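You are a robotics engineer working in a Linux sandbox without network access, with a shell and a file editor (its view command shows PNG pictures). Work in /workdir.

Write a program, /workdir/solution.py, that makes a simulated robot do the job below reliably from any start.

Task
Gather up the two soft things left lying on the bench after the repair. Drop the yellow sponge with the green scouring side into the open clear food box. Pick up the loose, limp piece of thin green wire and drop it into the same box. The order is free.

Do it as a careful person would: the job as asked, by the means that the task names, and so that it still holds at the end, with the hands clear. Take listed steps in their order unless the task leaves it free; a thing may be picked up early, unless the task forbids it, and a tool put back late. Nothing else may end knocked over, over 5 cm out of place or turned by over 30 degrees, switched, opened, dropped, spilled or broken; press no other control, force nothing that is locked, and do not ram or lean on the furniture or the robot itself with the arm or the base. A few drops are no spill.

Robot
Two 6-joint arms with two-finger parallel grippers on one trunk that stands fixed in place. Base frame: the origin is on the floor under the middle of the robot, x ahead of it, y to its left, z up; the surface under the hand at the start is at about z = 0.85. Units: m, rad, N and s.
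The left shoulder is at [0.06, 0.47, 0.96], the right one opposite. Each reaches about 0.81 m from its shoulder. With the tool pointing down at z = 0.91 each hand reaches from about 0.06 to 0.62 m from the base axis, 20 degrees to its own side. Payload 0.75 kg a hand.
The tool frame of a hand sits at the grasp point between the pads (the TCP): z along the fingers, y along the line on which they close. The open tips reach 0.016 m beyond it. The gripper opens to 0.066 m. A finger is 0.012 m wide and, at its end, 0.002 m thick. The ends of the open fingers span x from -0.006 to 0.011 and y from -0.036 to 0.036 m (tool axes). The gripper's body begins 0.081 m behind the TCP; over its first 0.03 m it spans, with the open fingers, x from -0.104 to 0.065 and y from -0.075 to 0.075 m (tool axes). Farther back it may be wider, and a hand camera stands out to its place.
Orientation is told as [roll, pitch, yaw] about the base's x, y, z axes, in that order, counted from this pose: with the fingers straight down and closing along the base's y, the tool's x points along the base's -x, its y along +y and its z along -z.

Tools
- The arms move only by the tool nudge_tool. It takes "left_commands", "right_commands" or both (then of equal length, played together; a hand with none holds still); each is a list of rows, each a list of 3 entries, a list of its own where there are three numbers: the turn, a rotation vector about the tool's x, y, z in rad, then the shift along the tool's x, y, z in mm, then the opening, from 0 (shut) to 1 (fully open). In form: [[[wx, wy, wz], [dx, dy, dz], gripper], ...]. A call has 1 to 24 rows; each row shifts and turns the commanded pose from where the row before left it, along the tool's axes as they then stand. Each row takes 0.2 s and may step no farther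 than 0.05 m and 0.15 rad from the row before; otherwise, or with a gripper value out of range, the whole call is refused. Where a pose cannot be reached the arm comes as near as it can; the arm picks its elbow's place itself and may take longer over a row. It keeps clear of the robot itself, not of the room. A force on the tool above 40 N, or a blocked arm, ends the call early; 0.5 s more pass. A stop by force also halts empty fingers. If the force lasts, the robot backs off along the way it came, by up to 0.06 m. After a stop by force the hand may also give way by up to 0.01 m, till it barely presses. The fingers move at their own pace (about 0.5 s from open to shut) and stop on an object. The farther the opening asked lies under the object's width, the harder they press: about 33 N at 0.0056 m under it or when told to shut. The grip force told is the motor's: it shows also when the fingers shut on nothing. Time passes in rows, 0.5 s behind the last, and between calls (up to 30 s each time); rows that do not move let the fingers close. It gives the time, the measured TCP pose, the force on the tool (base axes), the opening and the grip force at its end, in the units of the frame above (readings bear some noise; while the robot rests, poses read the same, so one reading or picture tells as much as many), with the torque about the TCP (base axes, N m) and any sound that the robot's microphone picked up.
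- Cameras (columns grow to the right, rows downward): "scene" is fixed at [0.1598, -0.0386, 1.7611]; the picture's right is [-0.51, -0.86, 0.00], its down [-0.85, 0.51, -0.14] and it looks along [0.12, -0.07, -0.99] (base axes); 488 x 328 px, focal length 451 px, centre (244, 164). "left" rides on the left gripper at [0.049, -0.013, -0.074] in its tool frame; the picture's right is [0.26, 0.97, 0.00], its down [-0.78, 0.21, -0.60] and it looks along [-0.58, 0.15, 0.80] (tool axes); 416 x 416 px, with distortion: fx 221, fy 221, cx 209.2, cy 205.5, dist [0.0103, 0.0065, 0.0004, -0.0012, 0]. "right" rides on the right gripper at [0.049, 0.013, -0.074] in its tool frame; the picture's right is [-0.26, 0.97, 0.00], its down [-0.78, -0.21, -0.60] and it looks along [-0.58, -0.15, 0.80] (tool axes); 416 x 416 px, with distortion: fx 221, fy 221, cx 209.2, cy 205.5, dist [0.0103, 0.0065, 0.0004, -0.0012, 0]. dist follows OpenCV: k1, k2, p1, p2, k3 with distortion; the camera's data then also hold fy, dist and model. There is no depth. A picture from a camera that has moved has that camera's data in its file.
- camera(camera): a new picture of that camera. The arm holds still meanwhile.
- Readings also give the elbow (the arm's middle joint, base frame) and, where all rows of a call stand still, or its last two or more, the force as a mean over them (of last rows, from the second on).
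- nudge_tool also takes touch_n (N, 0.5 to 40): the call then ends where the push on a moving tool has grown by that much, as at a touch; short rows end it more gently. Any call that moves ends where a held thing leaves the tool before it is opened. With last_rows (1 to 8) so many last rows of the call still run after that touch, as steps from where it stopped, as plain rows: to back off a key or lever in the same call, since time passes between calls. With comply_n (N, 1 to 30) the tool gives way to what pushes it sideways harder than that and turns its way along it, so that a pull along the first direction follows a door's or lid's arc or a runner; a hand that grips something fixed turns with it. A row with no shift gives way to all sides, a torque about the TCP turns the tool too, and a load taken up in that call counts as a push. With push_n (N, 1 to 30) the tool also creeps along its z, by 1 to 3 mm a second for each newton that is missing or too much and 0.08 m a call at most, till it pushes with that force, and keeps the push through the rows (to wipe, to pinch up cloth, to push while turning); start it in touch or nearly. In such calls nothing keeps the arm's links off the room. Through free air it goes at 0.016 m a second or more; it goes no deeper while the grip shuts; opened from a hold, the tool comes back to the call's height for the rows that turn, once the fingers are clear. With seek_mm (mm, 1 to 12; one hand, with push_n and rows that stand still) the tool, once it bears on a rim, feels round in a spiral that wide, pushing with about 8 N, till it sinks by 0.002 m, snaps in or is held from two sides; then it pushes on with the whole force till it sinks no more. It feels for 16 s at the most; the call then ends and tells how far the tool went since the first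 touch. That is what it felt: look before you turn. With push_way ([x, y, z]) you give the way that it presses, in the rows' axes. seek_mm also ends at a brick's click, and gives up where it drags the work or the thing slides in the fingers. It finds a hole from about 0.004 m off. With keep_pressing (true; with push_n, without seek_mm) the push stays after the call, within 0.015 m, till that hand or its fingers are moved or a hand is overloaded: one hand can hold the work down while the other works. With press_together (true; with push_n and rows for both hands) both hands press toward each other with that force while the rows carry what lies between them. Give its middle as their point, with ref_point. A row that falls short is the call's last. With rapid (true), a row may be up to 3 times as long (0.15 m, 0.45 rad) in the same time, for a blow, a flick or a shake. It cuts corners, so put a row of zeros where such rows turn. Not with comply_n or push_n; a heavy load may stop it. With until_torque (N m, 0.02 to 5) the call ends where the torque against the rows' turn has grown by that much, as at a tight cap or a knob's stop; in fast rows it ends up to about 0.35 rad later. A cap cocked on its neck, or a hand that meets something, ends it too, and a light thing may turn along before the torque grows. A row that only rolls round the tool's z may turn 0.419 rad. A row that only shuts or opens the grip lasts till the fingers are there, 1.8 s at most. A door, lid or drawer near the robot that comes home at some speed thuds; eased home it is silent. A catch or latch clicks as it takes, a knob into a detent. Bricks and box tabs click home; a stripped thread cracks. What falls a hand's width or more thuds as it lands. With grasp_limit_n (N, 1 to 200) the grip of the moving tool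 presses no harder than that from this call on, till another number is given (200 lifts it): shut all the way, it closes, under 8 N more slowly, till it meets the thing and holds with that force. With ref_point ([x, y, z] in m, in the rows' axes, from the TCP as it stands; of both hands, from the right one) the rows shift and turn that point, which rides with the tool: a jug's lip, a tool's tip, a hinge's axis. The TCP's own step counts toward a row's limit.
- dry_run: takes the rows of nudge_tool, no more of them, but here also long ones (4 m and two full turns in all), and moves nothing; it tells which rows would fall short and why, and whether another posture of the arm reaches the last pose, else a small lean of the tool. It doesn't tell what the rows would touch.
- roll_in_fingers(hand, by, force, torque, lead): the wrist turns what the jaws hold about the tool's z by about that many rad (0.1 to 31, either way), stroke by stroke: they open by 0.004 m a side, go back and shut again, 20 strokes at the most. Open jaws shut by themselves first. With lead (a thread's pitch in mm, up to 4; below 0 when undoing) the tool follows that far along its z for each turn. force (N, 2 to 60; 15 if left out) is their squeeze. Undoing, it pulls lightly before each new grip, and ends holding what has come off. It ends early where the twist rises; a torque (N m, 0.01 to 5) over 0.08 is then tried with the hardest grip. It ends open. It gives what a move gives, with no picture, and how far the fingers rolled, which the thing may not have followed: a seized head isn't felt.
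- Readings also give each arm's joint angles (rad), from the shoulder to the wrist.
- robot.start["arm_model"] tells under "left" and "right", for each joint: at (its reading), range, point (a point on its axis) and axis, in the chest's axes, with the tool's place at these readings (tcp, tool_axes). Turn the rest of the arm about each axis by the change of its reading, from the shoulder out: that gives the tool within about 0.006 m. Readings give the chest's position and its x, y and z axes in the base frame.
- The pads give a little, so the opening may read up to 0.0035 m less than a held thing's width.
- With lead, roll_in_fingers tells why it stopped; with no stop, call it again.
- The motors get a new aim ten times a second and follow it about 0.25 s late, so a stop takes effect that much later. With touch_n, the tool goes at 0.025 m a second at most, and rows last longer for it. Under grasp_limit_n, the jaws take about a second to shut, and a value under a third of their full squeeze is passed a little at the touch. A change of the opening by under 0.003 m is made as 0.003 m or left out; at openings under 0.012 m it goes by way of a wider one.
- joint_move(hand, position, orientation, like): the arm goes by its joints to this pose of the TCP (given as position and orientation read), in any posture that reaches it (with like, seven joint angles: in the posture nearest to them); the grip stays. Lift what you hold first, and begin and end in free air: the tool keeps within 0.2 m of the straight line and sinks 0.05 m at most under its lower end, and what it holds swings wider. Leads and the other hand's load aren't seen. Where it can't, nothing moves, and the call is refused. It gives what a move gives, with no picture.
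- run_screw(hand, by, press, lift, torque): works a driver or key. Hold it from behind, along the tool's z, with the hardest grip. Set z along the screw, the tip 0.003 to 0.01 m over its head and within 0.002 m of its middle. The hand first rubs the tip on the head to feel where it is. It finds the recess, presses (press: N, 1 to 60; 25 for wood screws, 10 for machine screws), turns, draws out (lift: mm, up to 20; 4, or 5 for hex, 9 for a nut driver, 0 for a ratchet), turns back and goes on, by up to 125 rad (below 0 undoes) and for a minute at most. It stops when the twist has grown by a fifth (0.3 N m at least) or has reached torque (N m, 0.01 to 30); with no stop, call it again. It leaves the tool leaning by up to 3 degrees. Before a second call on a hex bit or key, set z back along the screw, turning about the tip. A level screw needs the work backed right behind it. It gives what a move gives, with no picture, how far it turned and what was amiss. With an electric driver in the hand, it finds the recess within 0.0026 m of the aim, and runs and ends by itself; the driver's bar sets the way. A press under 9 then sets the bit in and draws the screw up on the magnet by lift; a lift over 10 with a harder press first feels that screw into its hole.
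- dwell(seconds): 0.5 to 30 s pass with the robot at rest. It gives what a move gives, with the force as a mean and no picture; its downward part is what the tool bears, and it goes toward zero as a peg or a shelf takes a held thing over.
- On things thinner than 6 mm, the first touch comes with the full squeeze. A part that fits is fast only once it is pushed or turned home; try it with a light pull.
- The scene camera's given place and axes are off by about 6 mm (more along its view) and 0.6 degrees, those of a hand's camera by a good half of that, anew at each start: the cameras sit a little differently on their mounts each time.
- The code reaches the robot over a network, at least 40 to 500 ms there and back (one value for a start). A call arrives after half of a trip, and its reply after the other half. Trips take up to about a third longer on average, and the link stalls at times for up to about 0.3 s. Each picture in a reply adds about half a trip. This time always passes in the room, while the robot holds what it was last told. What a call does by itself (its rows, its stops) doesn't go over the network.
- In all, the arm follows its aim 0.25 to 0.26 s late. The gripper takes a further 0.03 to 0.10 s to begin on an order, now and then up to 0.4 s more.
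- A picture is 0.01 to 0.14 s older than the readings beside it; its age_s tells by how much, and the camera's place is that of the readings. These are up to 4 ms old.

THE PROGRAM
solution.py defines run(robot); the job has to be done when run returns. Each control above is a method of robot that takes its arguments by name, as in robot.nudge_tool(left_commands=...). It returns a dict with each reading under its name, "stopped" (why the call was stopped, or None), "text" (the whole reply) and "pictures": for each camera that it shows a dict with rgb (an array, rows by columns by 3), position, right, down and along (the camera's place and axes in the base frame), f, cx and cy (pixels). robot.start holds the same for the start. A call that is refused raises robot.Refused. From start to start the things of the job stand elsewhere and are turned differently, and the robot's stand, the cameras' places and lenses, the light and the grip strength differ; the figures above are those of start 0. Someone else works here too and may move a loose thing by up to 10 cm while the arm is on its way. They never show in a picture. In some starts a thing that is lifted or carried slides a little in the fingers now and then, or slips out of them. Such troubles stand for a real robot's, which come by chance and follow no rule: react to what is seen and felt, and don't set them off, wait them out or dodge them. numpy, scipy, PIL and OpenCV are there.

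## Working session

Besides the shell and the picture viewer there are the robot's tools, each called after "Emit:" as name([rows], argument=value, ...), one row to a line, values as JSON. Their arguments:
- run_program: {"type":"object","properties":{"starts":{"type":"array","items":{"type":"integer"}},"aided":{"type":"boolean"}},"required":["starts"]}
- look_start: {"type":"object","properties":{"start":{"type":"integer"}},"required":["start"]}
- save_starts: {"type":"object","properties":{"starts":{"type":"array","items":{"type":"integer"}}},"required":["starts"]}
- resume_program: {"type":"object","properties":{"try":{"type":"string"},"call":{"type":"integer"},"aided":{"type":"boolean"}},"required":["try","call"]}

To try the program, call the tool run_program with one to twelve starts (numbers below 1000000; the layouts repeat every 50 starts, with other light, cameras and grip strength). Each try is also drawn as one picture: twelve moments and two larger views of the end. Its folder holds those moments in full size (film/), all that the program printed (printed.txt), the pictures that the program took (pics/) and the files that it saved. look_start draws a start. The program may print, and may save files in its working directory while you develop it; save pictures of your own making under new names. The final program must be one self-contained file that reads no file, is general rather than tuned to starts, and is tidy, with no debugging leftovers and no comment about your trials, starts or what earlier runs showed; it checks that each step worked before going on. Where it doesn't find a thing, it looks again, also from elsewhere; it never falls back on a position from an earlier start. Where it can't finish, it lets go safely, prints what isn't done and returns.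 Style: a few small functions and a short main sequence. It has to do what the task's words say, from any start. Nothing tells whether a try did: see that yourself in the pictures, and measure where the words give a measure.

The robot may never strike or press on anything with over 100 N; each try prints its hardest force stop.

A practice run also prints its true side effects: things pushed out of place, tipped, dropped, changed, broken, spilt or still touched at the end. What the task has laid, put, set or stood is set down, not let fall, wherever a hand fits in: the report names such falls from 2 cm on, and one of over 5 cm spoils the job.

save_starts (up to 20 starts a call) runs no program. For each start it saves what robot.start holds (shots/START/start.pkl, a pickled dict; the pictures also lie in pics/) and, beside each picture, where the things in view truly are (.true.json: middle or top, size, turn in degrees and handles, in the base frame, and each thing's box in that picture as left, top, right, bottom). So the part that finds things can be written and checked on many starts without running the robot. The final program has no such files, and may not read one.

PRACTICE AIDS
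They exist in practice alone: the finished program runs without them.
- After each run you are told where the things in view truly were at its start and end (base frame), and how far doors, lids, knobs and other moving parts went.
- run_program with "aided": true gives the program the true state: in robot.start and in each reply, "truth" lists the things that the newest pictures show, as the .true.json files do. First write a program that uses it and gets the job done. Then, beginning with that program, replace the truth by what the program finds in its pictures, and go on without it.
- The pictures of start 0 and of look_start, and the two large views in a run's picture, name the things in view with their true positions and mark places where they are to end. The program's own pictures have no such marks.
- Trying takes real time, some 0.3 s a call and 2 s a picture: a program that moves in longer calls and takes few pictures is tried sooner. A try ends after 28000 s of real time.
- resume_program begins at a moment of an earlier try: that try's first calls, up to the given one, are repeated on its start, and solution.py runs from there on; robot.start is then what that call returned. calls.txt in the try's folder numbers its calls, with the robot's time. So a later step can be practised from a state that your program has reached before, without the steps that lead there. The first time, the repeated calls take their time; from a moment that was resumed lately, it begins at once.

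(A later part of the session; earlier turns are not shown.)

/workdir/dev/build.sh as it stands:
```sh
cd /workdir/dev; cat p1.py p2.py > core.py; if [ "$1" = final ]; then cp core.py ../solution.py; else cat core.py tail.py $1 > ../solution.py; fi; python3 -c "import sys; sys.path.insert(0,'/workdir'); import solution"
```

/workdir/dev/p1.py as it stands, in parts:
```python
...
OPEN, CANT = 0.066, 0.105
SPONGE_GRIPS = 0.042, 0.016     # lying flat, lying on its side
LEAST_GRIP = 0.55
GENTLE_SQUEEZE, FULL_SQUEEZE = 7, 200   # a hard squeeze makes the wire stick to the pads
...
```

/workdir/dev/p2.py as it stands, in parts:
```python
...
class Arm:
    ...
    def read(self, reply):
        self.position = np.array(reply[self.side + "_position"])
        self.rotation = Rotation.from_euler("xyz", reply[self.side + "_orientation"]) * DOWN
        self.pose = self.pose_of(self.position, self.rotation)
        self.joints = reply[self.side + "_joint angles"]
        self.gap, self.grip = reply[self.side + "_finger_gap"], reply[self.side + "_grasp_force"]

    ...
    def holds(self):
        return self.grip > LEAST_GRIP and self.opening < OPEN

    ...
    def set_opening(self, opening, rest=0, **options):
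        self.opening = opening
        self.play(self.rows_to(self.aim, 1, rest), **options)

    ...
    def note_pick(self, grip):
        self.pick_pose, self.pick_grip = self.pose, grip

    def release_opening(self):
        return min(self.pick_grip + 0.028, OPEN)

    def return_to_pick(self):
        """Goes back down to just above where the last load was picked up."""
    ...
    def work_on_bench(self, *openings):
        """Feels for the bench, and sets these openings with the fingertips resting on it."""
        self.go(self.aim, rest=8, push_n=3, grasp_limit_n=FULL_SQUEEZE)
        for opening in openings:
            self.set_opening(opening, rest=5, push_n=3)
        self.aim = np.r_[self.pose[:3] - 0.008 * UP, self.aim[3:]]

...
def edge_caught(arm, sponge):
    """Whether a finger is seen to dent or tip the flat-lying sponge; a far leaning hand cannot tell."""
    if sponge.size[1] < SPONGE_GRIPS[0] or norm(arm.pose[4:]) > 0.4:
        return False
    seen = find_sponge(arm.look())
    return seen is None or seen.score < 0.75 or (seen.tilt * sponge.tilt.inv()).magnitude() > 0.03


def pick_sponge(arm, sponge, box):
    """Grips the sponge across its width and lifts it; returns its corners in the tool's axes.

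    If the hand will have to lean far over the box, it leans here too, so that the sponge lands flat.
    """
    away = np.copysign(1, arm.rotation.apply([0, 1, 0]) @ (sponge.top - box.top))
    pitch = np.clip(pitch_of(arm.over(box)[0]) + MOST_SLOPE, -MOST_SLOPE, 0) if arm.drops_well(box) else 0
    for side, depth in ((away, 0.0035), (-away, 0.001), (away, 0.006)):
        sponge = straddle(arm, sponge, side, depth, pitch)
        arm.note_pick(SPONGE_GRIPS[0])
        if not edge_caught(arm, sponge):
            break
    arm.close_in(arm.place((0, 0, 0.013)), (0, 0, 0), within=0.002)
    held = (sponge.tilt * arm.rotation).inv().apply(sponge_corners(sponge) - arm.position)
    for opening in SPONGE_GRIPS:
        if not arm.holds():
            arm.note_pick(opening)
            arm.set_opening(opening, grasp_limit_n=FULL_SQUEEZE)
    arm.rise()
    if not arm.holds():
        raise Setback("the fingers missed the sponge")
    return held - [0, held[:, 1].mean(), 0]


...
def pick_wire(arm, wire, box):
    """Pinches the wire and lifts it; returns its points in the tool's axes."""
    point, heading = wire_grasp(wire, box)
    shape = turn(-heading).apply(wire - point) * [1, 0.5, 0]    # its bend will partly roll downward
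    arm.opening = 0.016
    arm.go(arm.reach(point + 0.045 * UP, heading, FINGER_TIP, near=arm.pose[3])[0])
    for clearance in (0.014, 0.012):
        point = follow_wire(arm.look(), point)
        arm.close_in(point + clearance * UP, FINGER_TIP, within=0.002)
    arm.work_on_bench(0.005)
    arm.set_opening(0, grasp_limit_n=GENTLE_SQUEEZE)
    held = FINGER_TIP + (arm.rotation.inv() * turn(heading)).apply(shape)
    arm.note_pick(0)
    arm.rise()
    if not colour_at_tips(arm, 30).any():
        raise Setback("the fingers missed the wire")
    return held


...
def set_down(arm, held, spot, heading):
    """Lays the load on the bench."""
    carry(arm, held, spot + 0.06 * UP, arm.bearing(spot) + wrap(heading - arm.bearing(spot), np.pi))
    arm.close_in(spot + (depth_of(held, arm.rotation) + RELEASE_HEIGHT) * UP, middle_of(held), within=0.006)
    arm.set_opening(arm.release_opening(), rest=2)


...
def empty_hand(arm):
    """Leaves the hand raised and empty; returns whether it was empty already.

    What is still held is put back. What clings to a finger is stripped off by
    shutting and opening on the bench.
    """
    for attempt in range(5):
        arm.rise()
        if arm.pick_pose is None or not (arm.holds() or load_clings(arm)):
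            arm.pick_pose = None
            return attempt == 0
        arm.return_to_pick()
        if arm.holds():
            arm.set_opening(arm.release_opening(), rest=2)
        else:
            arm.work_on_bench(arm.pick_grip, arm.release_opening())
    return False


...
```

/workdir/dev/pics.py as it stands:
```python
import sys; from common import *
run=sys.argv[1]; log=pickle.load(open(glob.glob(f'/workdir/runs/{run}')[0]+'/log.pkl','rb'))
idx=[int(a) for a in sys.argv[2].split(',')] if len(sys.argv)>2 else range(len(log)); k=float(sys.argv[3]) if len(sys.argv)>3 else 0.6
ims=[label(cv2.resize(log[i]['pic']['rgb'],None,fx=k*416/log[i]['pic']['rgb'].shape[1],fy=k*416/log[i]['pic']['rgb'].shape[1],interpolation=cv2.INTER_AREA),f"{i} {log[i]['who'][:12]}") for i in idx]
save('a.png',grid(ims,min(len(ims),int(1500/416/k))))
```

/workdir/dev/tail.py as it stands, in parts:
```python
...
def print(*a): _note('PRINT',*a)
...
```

View /workdir/view/a.png

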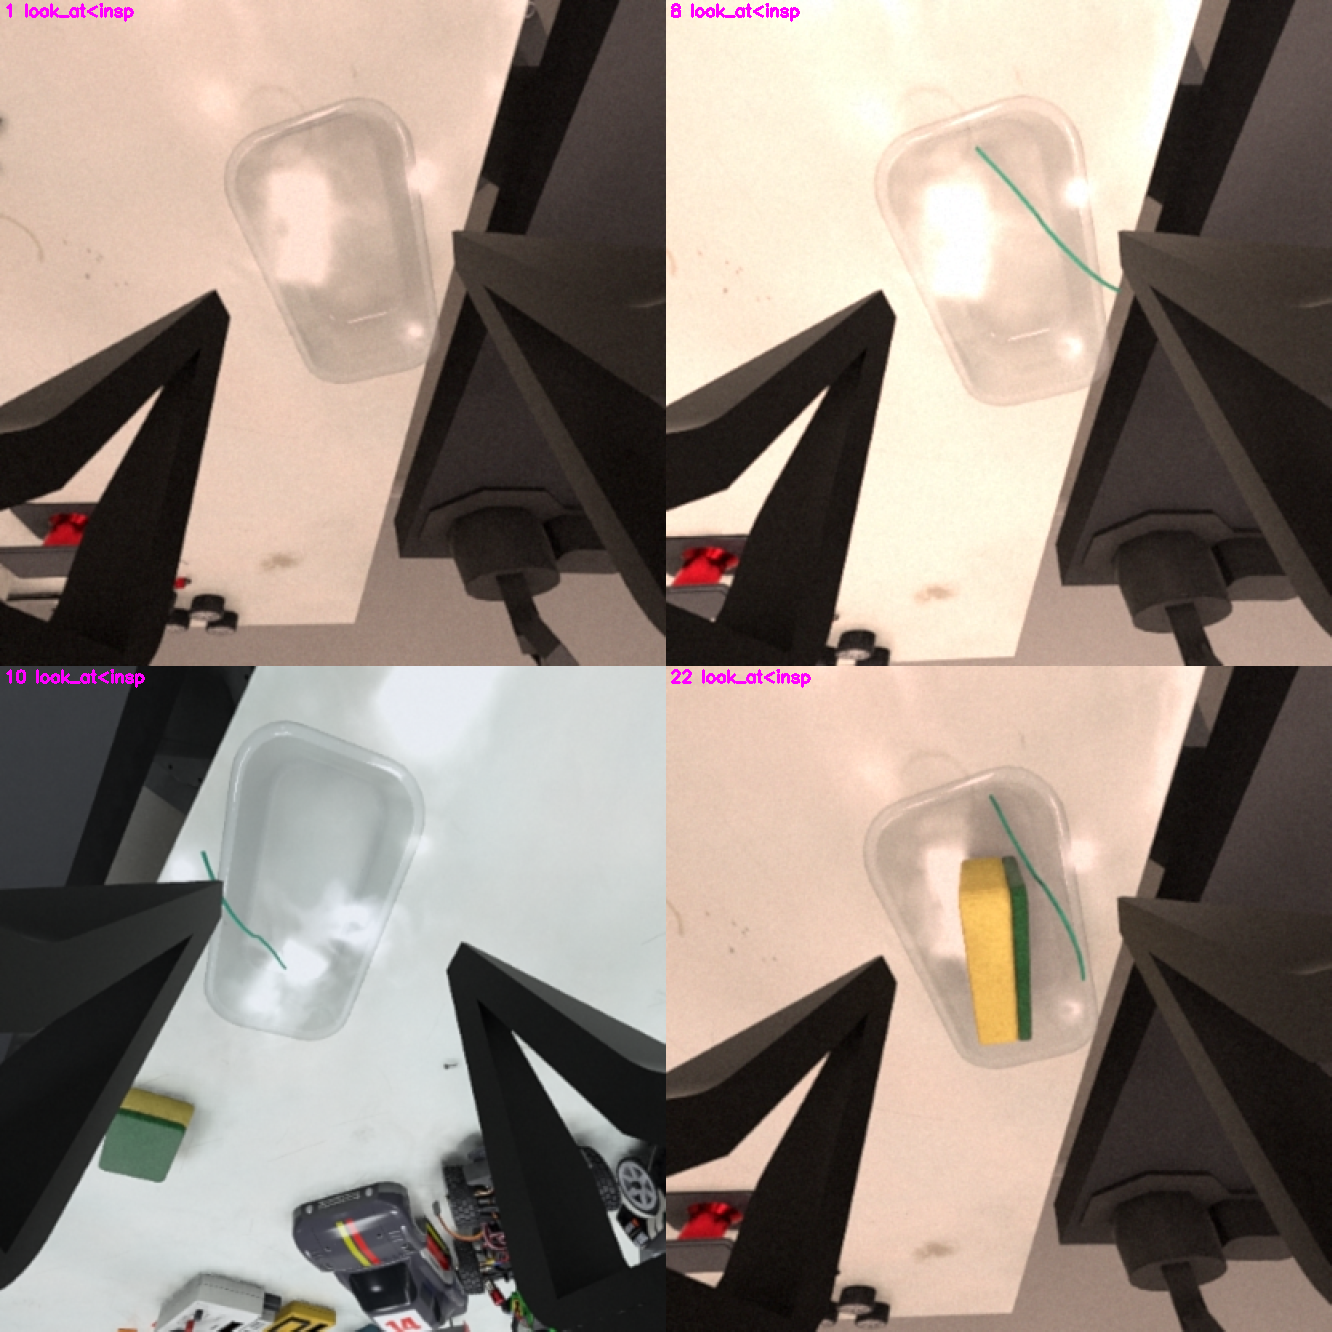

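```bash
cd /workdir/dev; cat > wr.py <<'EOF'
import sys,glob,re,numpy as np
for d in sorted(sum([glob.glob(f'/workdir/runs/{a}*') for a in sys.argv[1:]],[])):
    L=open(d+'/notes.txt').read().split('\n'); w=None; box=None; on=False
    for i,l in enumerate(L):
        m=re.match(r'\s+TRUE green wire \(([^)]*)\) (\S+)',l)
        if m: w=(np.array(eval(m.group(1))),float(m.group(2)))
        m=re.match(r'\s+TRUE food box \(([^)]*)\) (\S+)',l)
        if m: box=(np.array(eval(m.group(1))),np.radians(float(m.group(2))))
        if 'set_opening<pick_wire' in l: on=True; g=l.split('gap')[1].split()[:2]
        if 'set_opening<pick_sponge' in l: on=False
        m=re.match(r'\d+ t([\d.]+) (\w) set_opening<drop_in \[([^\]]*)\] \[([^\]]*)\]',l)
        if m and on:
            on=False; tcp=np.array(m.group(3).split(),float); a=box[1]; R=np.array([[np.cos(a),np.sin(a),0],[-np.sin(a),np.cos(a),0],[0,0,1]])
            f=lambda p: np.round(R@(p-[*box[0][:2],.85])*1000).astype(int).tolist()
            seq=[]
            for k in range(i+1,i+8):
                m2=re.match(r'\s+TRUE green wire \(([^)]*)\) (\S+)',L[k])
                if m2: seq.append((f(np.array(eval(m2.group(1)))),round(float(m2.group(2))*1000-850)))
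            print(d.split('/')[-1],g,'tcpz',round(tcp[2]-850),'before',f(w[0]),round(w[1]*1000-850),'after',*seq[:2])
EOF
python3 wr.py 042 043 044
```

```text
042_start150 ['0.0007', '17.9'] tcpz 60 before [2, 9, 40] 47 after ([5, 17, 5], 5)
042_start151 ['0.0015', '12.6'] tcpz 60 before [-1, 11, 39] 47 after ([0, 21, 5], 5)
042_start152 ['0.0007', '15.2'] tcpz 70 before [1, 7, 50] 66 after ([8, 19, 5], 5)
042_start153 ['0.0004', '20.4'] tcpz 54 before [-4, 7, 36] 50 after ([-3, 12, 5], 5)
042_start155 ['0.0009', '21.0'] tcpz 62 before [8, -8, 40] 56 after ([1, -18, 5], 5)
042_start157 ['0.0007', '15.4'] tcpz 64 before [-9, 11, 42] 63 after ([-4, 13, 5], 5)
042_start176 ['0.0', '17.6'] tcpz 64 before [-2, 15, 41] 50 after ([-9, 7, 8], 15)
042_start184 ['0.0008', '20.1'] tcpz 70 before [-1, -6, 55] 73 after ([-5, -24, 5], 6)
042_start204 ['0.0007', '13.9'] tcpz 63 before [-7, 5, 40] 46 after ([-5, 9, 5], 6)
042_start209 ['0.0', '13.2'] tcpz 52 before [-1, -13, 25] 33 after ([3, 6, 5], 5) ([2, 5, 5], 5)
042_start216 ['0.0007', '15.9'] tcpz 71 before [-13, -3, 53] 66 after ([-15, -8, 5], 6)
042_start226 ['0.0', '14.7'] tcpz 64 before [-2, 7, 49] 56 after ([8, 7, 6], 8)
043_start157 ['0.0007', '17.1'] tcpz 61 before [-8, 9, 41] 61 after ([-6, 12, 5], 5)
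043_start160 ['0.0015', '9.3'] tcpz 60 before [-3, 7, 42] 63 after ([6, 17, 5], 5)
043_start161 ['0.0005', '14.0'] tcpz 55 before [9, -9, 34] 40 after ([6, -16, 5], 5)
043_start162 ['0.0007', '19.0'] tcpz 63 before [0, -9, 39] 54 after ([-3, -4, 5], 5)
043_start163 ['0.0004', '17.8'] tcpz 64 before [0, -8, 44] 60 after ([-10, -15, 5], 5)
043_start164 ['0.0009', '17.7'] tcpz 55 before [22, -5, 35] 48 after ([19, 4, 5], 5)
043_start165 ['0.0', '22.4'] tcpz 61 before [5, -2, 41] 46 after ([15, -13, 6], 7)
043_start167 ['0.0011', '14.1'] tcpz 51 before [0, 2, 29] 34 after ([-3, 7, 5], 6)
043_start168 ['0.0016', '6.4'] tcpz 59 before [-8, -2, 38] 54 after ([-10, -14, 5], 5)
043_start170 ['0.0011', '15.0'] tcpz 61 before [-3, 9, 40] 46 after ([1, 15, 5], 5)
043_start171 ['0.0003', '24.1'] tcpz 53 before [-12, 7, 35] 45 after ([-11, 1, 5], 5)
043_start216 ['0.0017', '7.6'] tcpz 62 before [9, -15, 42] 81 after ([-13, 14, 10], 31)
044_start158 ['0.0017', '7.6'] tcpz 71 before [-10, 8, 47] 66 after ([-4, 14, 5], 5)
044_start167 ['0.0009', '13.8'] tcpz 52 before [-3, 2, 29] 34 after ([-5, 4, 5], 6)
044_start172 ['0.0002', '26.5'] tcpz 65 before [2, -17, 56] 65 after ([11, -19, 6], 7)
044_start173 ['0.0002', '23.6'] tcpz 57 before [6, 0, 34] 42 after ([9, -15, 5], 6)
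044_start174 ['0.0011', '17.3'] tcpz 52 before [5, -4, 34] 40 after ([3, -16, 5], 5)
044_start177 ['0.0', '15.4'] tcpz 70 before [8, -12, 48] 66 after ([2, -16, 5], 5)
044_start178 ['0.0', '20.7'] tcpz 61 before [-11, 6, 47] 49 after ([-21, 28, 44], 69) ([-23, 26, 40], 62)
044_start179 ['0.0003', '10.6'] tcpz 54 before [7, -8, 32] 39 after ([7, -15, 5], 5)
044_start181 ['0.0', '19.8'] tcpz 56 before [-9, 13, 38] 46 after ([-5, 21, 5], 5)
044_start182 ['0.0008', '24.0'] tcpz 56 before [9, 8, 32] 43 after ([12, 20, 5], 5)
044_start183 ['0.0012', '16.8'] tcpz 63 before [-8, 9, 39] 45 after ([-4, 15, 5], 5)
044_start217 ['0.0', '19.7'] tcpz 60 before [-11, 6, 39] 45 after ([-17, -5, 8], 14) ([-18, -6, 8], 17)
```

```bash
cd /workdir/dev; cut -c1-175 ../runs/044_start158/notes.txt | awk '/inspect/{n++} n>=5' | grep -v "^ *refine" | head -80; python3 pics.py 044_start158 15,16,17 1.1
```

```text
36 t52.1 r look_at<inspect [ 378.7   -8.2 1011.4] [-11  -6 123] Fz -7.8 gap 0.0655 0.0  
37 PIC 10 right look_at<inspect
     find_box top[372  40 910] yaw120.2 tilt[-0.9  2.3] h60 s0.92
38 t57.1 r look_at<examine_sponge [ 379.7 -198.1  996.1] [ -1   1 -15] Fz 1.6 gap 0.0655 0.1  
39 PIC 11 right look_at<examine_sponge
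     find_sponge top[ 402 -213  879] yaw160.6 tilt[-0.9  1.7] h32 s0.95
40 t59.2 r straddle<pick_sponge [ 400.5 -217.9  939. ] [  6   0 -19] Fz 1.2 gap 0.0655 0.0  
41 PIC 12 right straddle<pick_sponge
     find_sponge top[ 402 -211  880] yaw161.1 tilt[-1.2  1.7] h32 s0.96
42 t60.2 r straddle<pick_sponge [ 402.5 -216.4  931.6] [  8  -1 -20] Fz -0.4 gap 0.0655 0.0  
43 t61.0 r straddle<pick_sponge [ 403.3 -216.5  924.9] [  8  -2 -20] Fz 2.5 gap 0.0655 0.0  
44 PIC 13 right straddle<pick_sponge
     find_sponge top[ 402 -210  880] yaw161.3 tilt[-0.9  1.8] h32 s0.95
45 t62.2 r close_in<straddle [ 402.6 -215.9  913.9] [  9  -2 -19] Fz 5.5 gap 0.0655 0.0  
46 t63.1 r close_in<straddle [ 401.8 -215.3  901.4] [  9  -2 -19] Fz 6.2 gap 0.0655 0.0  
47 t63.9 r close_in<straddle [ 401.2 -215.9  899.1] [  9  -2 -19] Fz 6.3 gap 0.0655 0.1  
48 t64.7 r close_in<straddle [ 402.6 -211.9  898.3] [ 10  -2 -19] Fz 4.2 gap 0.0655 0.0  
      TRUE sponge (0.402, -0.212, 0.866) 0.882
49 t65.4 r close_in<straddle [ 404.9 -209.2  893.3] [ 11  -2 -19] Fz 7.2 gap 0.0655 0.4  
      TRUE sponge (0.404, -0.209, 0.866) 0.882
50 t66.2 r close_in<straddle [ 403.6 -209.8  889.9] [ 11  -2 -19] Fz 5.8 gap 0.0658 0.2  
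51 PIC 14 right edge_caught<pick_sponge
     find_sponge top[ 403 -206  881] yaw161.3 tilt[-1.   1.2] h32 s0.93
52 t67.3 r close_in<pick_sponge [ 404.6 -207.4  881.9] [ 12  -2 -19] Fz 7.2 gap 0.0658 0.5  
      TRUE sponge (0.404, -0.208, 0.866) 0.883
53 t68.1 r close_in<pick_sponge [ 405.1 -207.2  878.8] [ 12  -2 -19] Fz 7.4 gap 0.0658 0.5  
      TRUE sponge (0.405, -0.208, 0.866) 0.884
54 t69.7 r set_opening<pick_sponge [ 404.8 -207.1  878.2] [ 12  -2 -19] Fz 0.8 gap 0.0413 5.1 stopped in row 1 (right hand): the held thing left the tool; the commanded pose i
      TRUE sponge (0.405, -0.206, 0.867) 0.886
55 t71.5 r rise<pick_sponge [ 404.4 -207.   982.1] [ 11  -1 -19] Fz -9.2 gap 0.0403 2.9  
      TRUE sponge (0.405, -0.201, 0.962) 0.987
56 t76.2 r carry<deliver [ 371.9   33.3 1003.1] [-11 -20 120] Fz -7.5 gap 0.0403 3.2  
      TRUE sponge (0.37, 0.032, 0.982) 1.024
57 PIC 15 scene look_from_above<deliver
58 t77.5 r close_in<drop_in [372.4  39.2 985.2] [-12 -21 121] Fz 6.1 gap 0.0403 3.2  
      TRUE sponge (0.37, 0.038, 0.964) 1.006
59 t78.2 r close_in<drop_in [370.7  36.5 969.7] [-10 -20 121] Fz 5.1 gap 0.0403 3.2  
      TRUE sponge (0.369, 0.035, 0.948) 0.991
60 t79.4 r close_in<drop_in [372.6  37.3 953. ] [-11 -20 121] Fz 6.3 gap 0.0403 3.1  
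      TRUE sponge (0.371, 0.036, 0.931) 0.974
61 t80.3 r close_in<drop_in [372.5  36.  940.8] [-11 -20 121] Fz 6.6 gap 0.0403 3.0  
      TRUE sponge (0.371, 0.035, 0.919) 0.961
62 t81.1 r close_in<drop_in [372.4  36.5 938.9] [-11 -20 121] Fz 6.8 gap 0.0403 3.4  
      TRUE sponge (0.37, 0.035, 0.917) 0.96
63 t82.5 r set_opening<drop_in [371.8  36.7 937.8] [-11 -20 121] Fz 3.2 gap 0.066 0.1  
      TRUE sponge (0.369, 0.044, 0.885) 0.916
64 t83.8 r rise<empty_hand [370.4  35.6 989.4] [-10 -20 121] Fz -6.8 gap 0.066 0.0  
65 PIC 16 right colour_at_tips<load_clings
     colour_at_tips [False False]
66 t85.3 r look_at<inspect [380.3  -4.4 997.4] [-10  -5 123] Fz -7.3 gap 0.066 0.1  
67 PIC 17 right look_at<inspect
      TRUE green wire (0.361, 0.023, 0.855) 0.855
     find_box top[372  40 911] yaw120.1 tilt[-0.6  2.6] h60 s0.91
     sponge_is_in True
68 t89.6 r park<clear_away [ 238.1 -556.4 1097.6] [ 1 -1 18] Fz -9.1 gap 0.066 0.0  
69 t90.4 r park<clear_away [ 238.  -559.3 1097. ] [ 0  0 17] Fz -7.3 gap 0.066 0.0  
70 PIC 18 scene look_from_above
     find_box top[378  38 910] yaw124.0 tilt[-0. -0.] h60 s0.99
     find_wire n21 mid[399 -10 850] span43
     find_sponge top[374  52 886] yaw128.6 tilt[-0. -0.] h32 s0.76
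```

View /workdir/view/a.png

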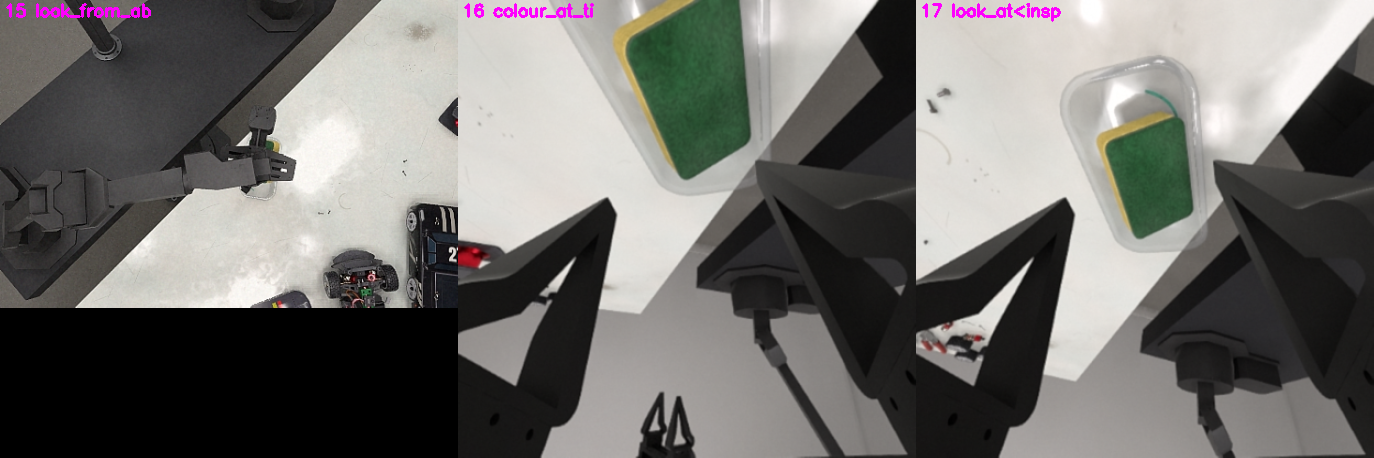

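```bash
cd /workdir/dev; cp p1.py p1_044.py; cp p2.py p2_044.py; python3 - <<'EOF'
s=open('p1.py').read()
def rep(a,b,n=1):
    global s
    assert s.count(a)==n,(s.count(a),a)
    s=s.replace(a,b)
rep('''SPONGE_GRIPS = 0.042, 0.016     # lying flat, lying on its side
''','''Grip = namedtuple("Grip", "shut release")   # the openings that hold a thing and let it go
WIRE_GRIP, FLAT_GRIP, SIDE_GRIP = Grip(0, 0.016), Grip(0.042, OPEN), Grip(0.016, 0.044)
''')
open('p1.py','w').write(s)
s=open('p2.py').read()
rep('''    def release_opening(self):
        return min(self.pick_grip + 0.028, OPEN)

''','')
rep('arm.work_on_bench(arm.pick_grip, arm.release_opening())','arm.work_on_bench(*arm.pick_grip)')
rep('arm.release_opening()','arm.pick_grip.release',3)
rep('sponge.size[1] < SPONGE_GRIPS[0]','sponge.size[1] < FLAT_GRIP.shut')
rep('arm.note_pick(SPONGE_GRIPS[0])','arm.note_pick(FLAT_GRIP)')
rep('''    for opening in SPONGE_GRIPS:
        if not arm.holds():
            arm.note_pick(opening)
            arm.set_opening(opening, grasp_limit_n=FULL_SQUEEZE)
''','''    for grip in (FLAT_GRIP, SIDE_GRIP):
        if not arm.holds():
            arm.note_pick(grip)
            arm.set_opening(grip.shut, grasp_limit_n=FULL_SQUEEZE)
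''')
rep('    arm.opening = 0.016\n','    arm.opening = WIRE_GRIP.release\n')
rep('arm.set_opening(0, grasp_limit_n=GENTLE_SQUEEZE)','arm.set_opening(WIRE_GRIP.shut, grasp_limit_n=GENTLE_SQUEEZE)')
rep('arm.note_pick(0)','arm.note_pick(WIRE_GRIP)')
open('p2.py','w').write(s)
EOF
sh build.sh; for r in 036 037 038 039 040 041; do python3 summ.py $r | grep strip | cut -c1-200; done
```

```text
040_start109 t=269.0 g[-2, 7, 6] s[-6, 0, 23] | [35.5] relay back back [48.4] strip back [63.0] strip back [77.8] strip back [93.3] strip [134.0] relay g Win e [207.1] relay e g Sin
```

```bash
cd /workdir/dev; for r in 02 030 031 032 033 034 035; do python3 summ.py $r 2>/dev/null | grep -E "strip|back" | cut -c1-220; done; cut -c1-170 ../runs/040_start109/notes.txt | sed -n '36,125p'
```

```text
026_start2 t=247.7 g[-53, -161, 1] s[-268, 78, -803] | [32.4] relay [58.0] relay [86.8] relay [114.9] relay back back [124.9] strip thud back [159.2] strip back [171.3] strip back [186.3] strip back [201.5] strip back [2
026_start17 t=169.0 g[171, -180, 1] s[-5, -297, 33] | [34.2] relay [57.4] relay back [66.1] strip back [81.5] strip back [97.4] strip back [113.0] strip [149.2] relay
027_start16 t=306.1 g[-11, 246, 1] s[105, 88, 33] | [63.9] relay [96.8] relay [127.7] relay back [137.8] strip back [150.1] strip back [161.7] strip [202.5] relay [236.7] relay [266.7] relay
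027_start17 t=279.6 g[171, -180, 1] s[-286, 378, -834] | [34.6] relay back [43.8] strip [84.8] relay [110.8] relay [135.7] relay [160.3] relay [184.0] relay [210.1] relay [243.1] relay back thud back [268.5] strip
028_start2 t=72.9 g[-53, -161, 1] s[-506, -300, -834] | [29.7] relay back [37.1] strip back [48.1] strip back [59.7] strip thud
028_start17 t=672.6 g[171, -180, 1] s[-3, -133, 16] | [33.5] relay back [42.1] strip back [53.4] strip back [65.4] strip back [77.7] strip back [89.0] strip [127.4] relay back back [137.1] strip [167.8] relay back [176.0
029_start2 t=296.1 g[-53, -161, 1] s[57, 112, 47] | [30.4] relay [54.7] relay [82.6] relay back [117.0] relay [143.2] relay [168.4] relay [193.2] relay [222.0] relay [289.9] relay
031_start16 t=534.5 g[-11, 246, 1] s[126, 96, 16] | [44.9] relay [79.9] relay [112.8] relay [144.0] relay back back [157.4] strip [198.4] relay [227.4] relay [257.0] relay [293.1] relay [365.8] relay [412.2] relay [480.4
031_start17 t=411.0 g[110, -238, 1] s[-71, -203, 16] | [35.2] relay [58.8] relay [84.2] relay [108.1] relay [135.6] relay back [147.2] strip [178.7] relay [202.9] relay [230.2] relay [263.2] relay back [273.5] strip [314
032_start4 t=203.3 g[15, -22, 5] s[-9, 0, 21] | [32.7] relay g back back [79.8] strip g Win e [158.5] relay e g Sin
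032_start25 t=199.1 g[24, -18, 5] s[-9, 1, 22] | g back back [60.0] strip back [76.0] strip back [92.2] strip g Win e g Sin
033_start52 t=115.3 g[-20, -12, 5] s[10, 0, 21] | [26.6] the fingers missed the wire back g Win e g Sin
033_start56 t=159.7 g[-3, -16, 21] s[-8, 3, 24] | g Win e g back back [104.3] strip e g Sin
033_start57 t=155.2 g[-6, 11, 5] s[5, -1, 22] | g back back [49.7] strip back [64.2] strip g Win e g Sin
033_start62 t=1614.8 g[-166, -449, 2] s[-14, -1, 218] | g [32.5] stopped in row 1 (right hand): the force on the tool passed its limit  back back [53.6] the wire is not where it was [68.6] the wire is not where it was [8
034_start50 t=176.6 g[-15, -6, 6] s[5, 0, 23] | g back back [54.3] strip back [70.3] strip g g g Win e g Sin
034_start54 t=365.1 g[4, 17, 6] s[-8, -1, 23] | [29.1] the fingers missed the wire back [75.3] relay back back [92.0] strip back [109.5] strip back [126.6] strip back [143.8] strip back [161.1] strip back [178.5] strip [
034_start59 t=308.8 g[-5, -21, 6] s[2, 1, 23] | [31.7] relay back back [44.1] strip back [58.5] strip back [73.6] strip back [89.3] strip back [103.8] strip back [119.7] strip back [134.8] strip [172.6] relay g Win e [24
034_start66 t=753.3 g[-2, -4, 39] s[-8, -1, 20] | [35.5] relay back back [48.6] strip back [64.8] strip back [80.2] strip back [96.4] strip back [112.7] strip back [128.7] strip [166.8] relay back back [180.9] strip back
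034_start73 t=148.3 g[3, 26, 5] s[-4, 1, 21] | g back back [50.4] strip g Win e g g g Sin
035_start50 t=224.8 g[33, 271, 6] s[102, -120, 16] | CRASH <run_path>.Setback: the right arm fell short CRASH <run_path>.Setback: the right arm fell short
035_start59 t=602.3 g[337, 157, 4] s[528, -57, 16] | back back
20 t30.2 r close_in<set_down [373.2 -58.6 924.8] [  2   2 107] Fz 2.1 gap 0.0 14.1  
      TRUE green wire (0.376, -0.076, 0.9) 0.912
21 t31.2 r close_in<set_down [375.2 -56.3 917.1] [  1   1 107] Fz 3.1 gap 0.0 11.5  
      TRUE green wire (0.379, -0.073, 0.891) 0.903
22 t32.2 r close_in<set_down [374.5 -58.7 908.8] [  1   1 107] Fz 3.6 gap 0.0 12.0  
      TRUE green wire (0.376, -0.076, 0.883) 0.895
23 t33.2 r close_in<set_down [374.7 -58.1 905.1] [  1   1 107] Fz 2.8 gap 0.0 12.2  
      TRUE green wire (0.377, -0.075, 0.879) 0.891
24 t34.0 r close_in<set_down [374.9 -57.8 905. ] [  1   1 107] Fz 5.0 gap 0.0 12.5  
25 t35.5 r set_opening<set_down [374.2 -57.6 903.5] [  1   1 107] Fz 4.1 gap 0.0281 0.1  
      TRUE green wire (0.361, -0.077, 0.878) 0.889
26 t37.1 r rise<empty_hand [374.9 -57.1 975.6] [  2   2 107] Fz -8.5 gap 0.0281 0.2  
      TRUE green wire (0.364, -0.077, 0.951) 0.962
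27 PIC 5 right colour_at_tips<load_clings
     colour_at_tips [False  True]
28 t38.7 r load_clings<empty_hand [441.8 -56.9 988.8] [-17   7 106] Fz -3.1 gap 0.0281 0.0  
      TRUE green wire (0.436, -0.077, 0.959) 0.97
29 PIC 6 right colour_at_tips<load_clings
      TRUE green wire (0.438, -0.077, 0.959) 0.97
     colour_at_tips [False  True]
30 t40.2 r load_clings<empty_hand [376.8 -57.1 980.7] [  1   2 107] Fz -8.7 gap 0.0281 0.1  
      TRUE green wire (0.366, -0.078, 0.956) 0.967
31 t43.5 r return_to_pick<empty_hand [ 562.3 -108.8  990.9] [  0 -24  38] Fz -6.1 gap 0.0281 0.0  
      TRUE green wire (0.554, -0.102, 0.96) 0.971
32 t45.9 r return_to_pick<empty_hand [ 562.9 -108.1  886. ] [  1 -16  38] Fz -3.1 gap 0.0281 0.1  
      TRUE green wire (0.551, -0.111, 0.862) 0.868
33 t48.4 r work_on_bench<empty_hand [ 567.7 -105.2  869. ] [  1 -16  38] Fz 6.1 gap 0.0278 0.0  
      TRUE green wire (0.555, -0.11, 0.851) 0.851
34 t50.6 r set_opening<work_on_bench [ 573.  -105.4  869.3] [  1 -17  38] Fz 10.2 gap 0.0 26.6  
      TRUE green wire (0.572, -0.119, 0.853) 0.856
35 t52.6 r set_opening<work_on_bench [568.1 -98.  869.2] [  1 -17  38] Fz 7.9 gap 0.0276 0.0  
      TRUE green wire (0.554, -0.099, 0.856) 0.862
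36 t55.0 r rise<empty_hand [ 571.7 -102.6  958.1] [  0 -24  37] Fz -9.5 gap 0.0281 0.0  
      TRUE green wire (0.56, -0.103, 0.943) 0.955
37 PIC 7 right colour_at_tips<load_clings
     colour_at_tips [False  True]
38 t56.6 r load_clings<empty_hand [ 628.6 -101.4  996.5] [-15 -39  46] Fz -1.4 gap 0.0281 0.1  
      TRUE green wire (0.623, -0.103, 0.976) 1.006
39 PIC 8 right colour_at_tips<load_clings
      TRUE green wire (0.624, -0.103, 0.976) 1.007
     colour_at_tips [ True  True]
40 t58.2 r load_clings<empty_hand [ 574.4 -101.4  967.8] [  0 -25  37] Fz 2.2 gap 0.0281 0.0  
      TRUE green wire (0.563, -0.102, 0.951) 0.965
41 t60.6 r return_to_pick<empty_hand [ 564.4 -113.1  885.7] [  1 -16  38] Fz 0.1 gap 0.0281 0.1  
      TRUE green wire (0.552, -0.117, 0.869) 0.878
42 t63.0 r work_on_bench<empty_hand [ 569.4 -110.   869.1] [  1 -16  38] Fz 6.8 gap 0.0278 0.0  
      TRUE green wire (0.556, -0.113, 0.855) 0.862
43 t65.0 r set_opening<work_on_bench [ 574.8 -112.9  869. ] [  0 -17  38] Fz 9.0 gap 0.0 26.0  
      TRUE green wire (0.571, -0.122, 0.855) 0.858
44 t67.0 r set_opening<work_on_bench [ 570.3 -105.6  869.4] [  1 -17  38] Fz 10.3 gap 0.0278 0.1  
      TRUE green wire (0.555, -0.099, 0.858) 0.883
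45 t69.6 r rise<empty_hand [ 572.8 -108.6  959.2] [  0 -24  37] Fz -9.4 gap 0.0281 0.0  
      TRUE green wire (0.56, -0.1, 0.945) 0.964
46 PIC 9 right colour_at_tips<load_clings
      TRUE green wire (0.56, -0.1, 0.946) 0.965
     colour_at_tips [False  True]
47 t71.2 r load_clings<empty_hand [ 629.8 -106.5  995.9] [-15 -39  46] Fz -1.6 gap 0.0281 0.0  
      TRUE green wire (0.622, -0.098, 0.976) 0.996
48 PIC 10 right colour_at_tips<load_clings
      TRUE green wire (0.623, -0.098, 0.977) 0.996
     colour_at_tips [ True  True]
49 t72.7 r load_clings<empty_hand [ 574.2 -107.5  964.8] [  0 -25  37] Fz -6.3 gap 0.0281 0.1  
      TRUE green wire (0.561, -0.101, 0.95) 0.967
50 t75.3 r return_to_pick<empty_hand [ 564.5 -112.5  882.9] [  1 -16  38] Fz -3.7 gap 0.0281 0.1  
      TRUE green wire (0.55, -0.107, 0.871) 0.893
51 t77.8 r work_on_bench<empty_hand [ 570.  -108.9  869.3] [  1 -16  38] Fz 9.0 gap 0.0278 0.1  
      TRUE green wire (0.555, -0.105, 0.858) 0.88
52 t80.6 r set_opening<work_on_bench [ 575.9 -110.6  869.2] [  0 -17  38] Fz 8.5 gap 0.0 25.9  
      TRUE green wire (0.572, -0.12, 0.857) 0.87
53 t82.6 r set_opening<work_on_bench [ 571.8 -103.4  869.5] [  1 -17  39] Fz 10.3 gap 0.0278 0.2  
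      TRUE green wire (0.578, -0.122, 0.859) 0.887
54 t85.3 r rise<empty_hand [ 572.2 -107.9  971.9] [  0 -25  37] Fz -1.2 gap 0.0281 0.0  
      TRUE green wire (0.581, -0.12, 0.943) 0.969
55 PIC 11 right colour_at_tips<load_clings
      TRUE green wire (0.581, -0.121, 0.943) 0.968
     colour_at_tips [ True False]
56 t86.9 r load_clings<empty_hand [ 628.3 -106.9 1005.1] [-15 -39  46] Fz -5.4 gap 0.0281 0.1  
      TRUE green wire (0.644, -0.119, 0.978) 1.009
57 PIC 12 right colour_at_tips<load_clings
      TRUE green wire (0.644, -0.119, 0.979) 1.009
     colour_at_tips [ True  True]
58 t88.5 r load_clings<empty_hand [ 574.1 -107.   974.8] [  0 -25  37] Fz -0.2 gap 0.0281 0.1  
      TRUE green wire (0.583, -0.119, 0.945) 0.972
59 t90.9 r return_to_pick<empty_hand [ 563.7 -113.8  894. ] [  1 -16  39] Fz 2.5 gap 0.0281 0.1  
      TRUE green wire (0.572, -0.129, 0.87) 0.877
60 t93.3 r work_on_bench<empty_hand [ 568.  -110.6  869.6] [  1 -16  38] Fz 3.1 gap 0.0281 0.1  
      TRUE green wire (0.575, -0.127, 0.859) 0.876
61 t96.3 r set_opening<work_on_bench [ 573.8 -107.5  869.2] [  1 -17  38] Fz 9.1 gap 0.0 26.1  
      TRUE green wire (0.574, -0.115, 0.858) 0.868
62 t98.3 r set_opening<work_on_bench [566.5 -98.6 869.3] [  1 -17  39] Fz 7.6 gap 0.0273 0.0  
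```

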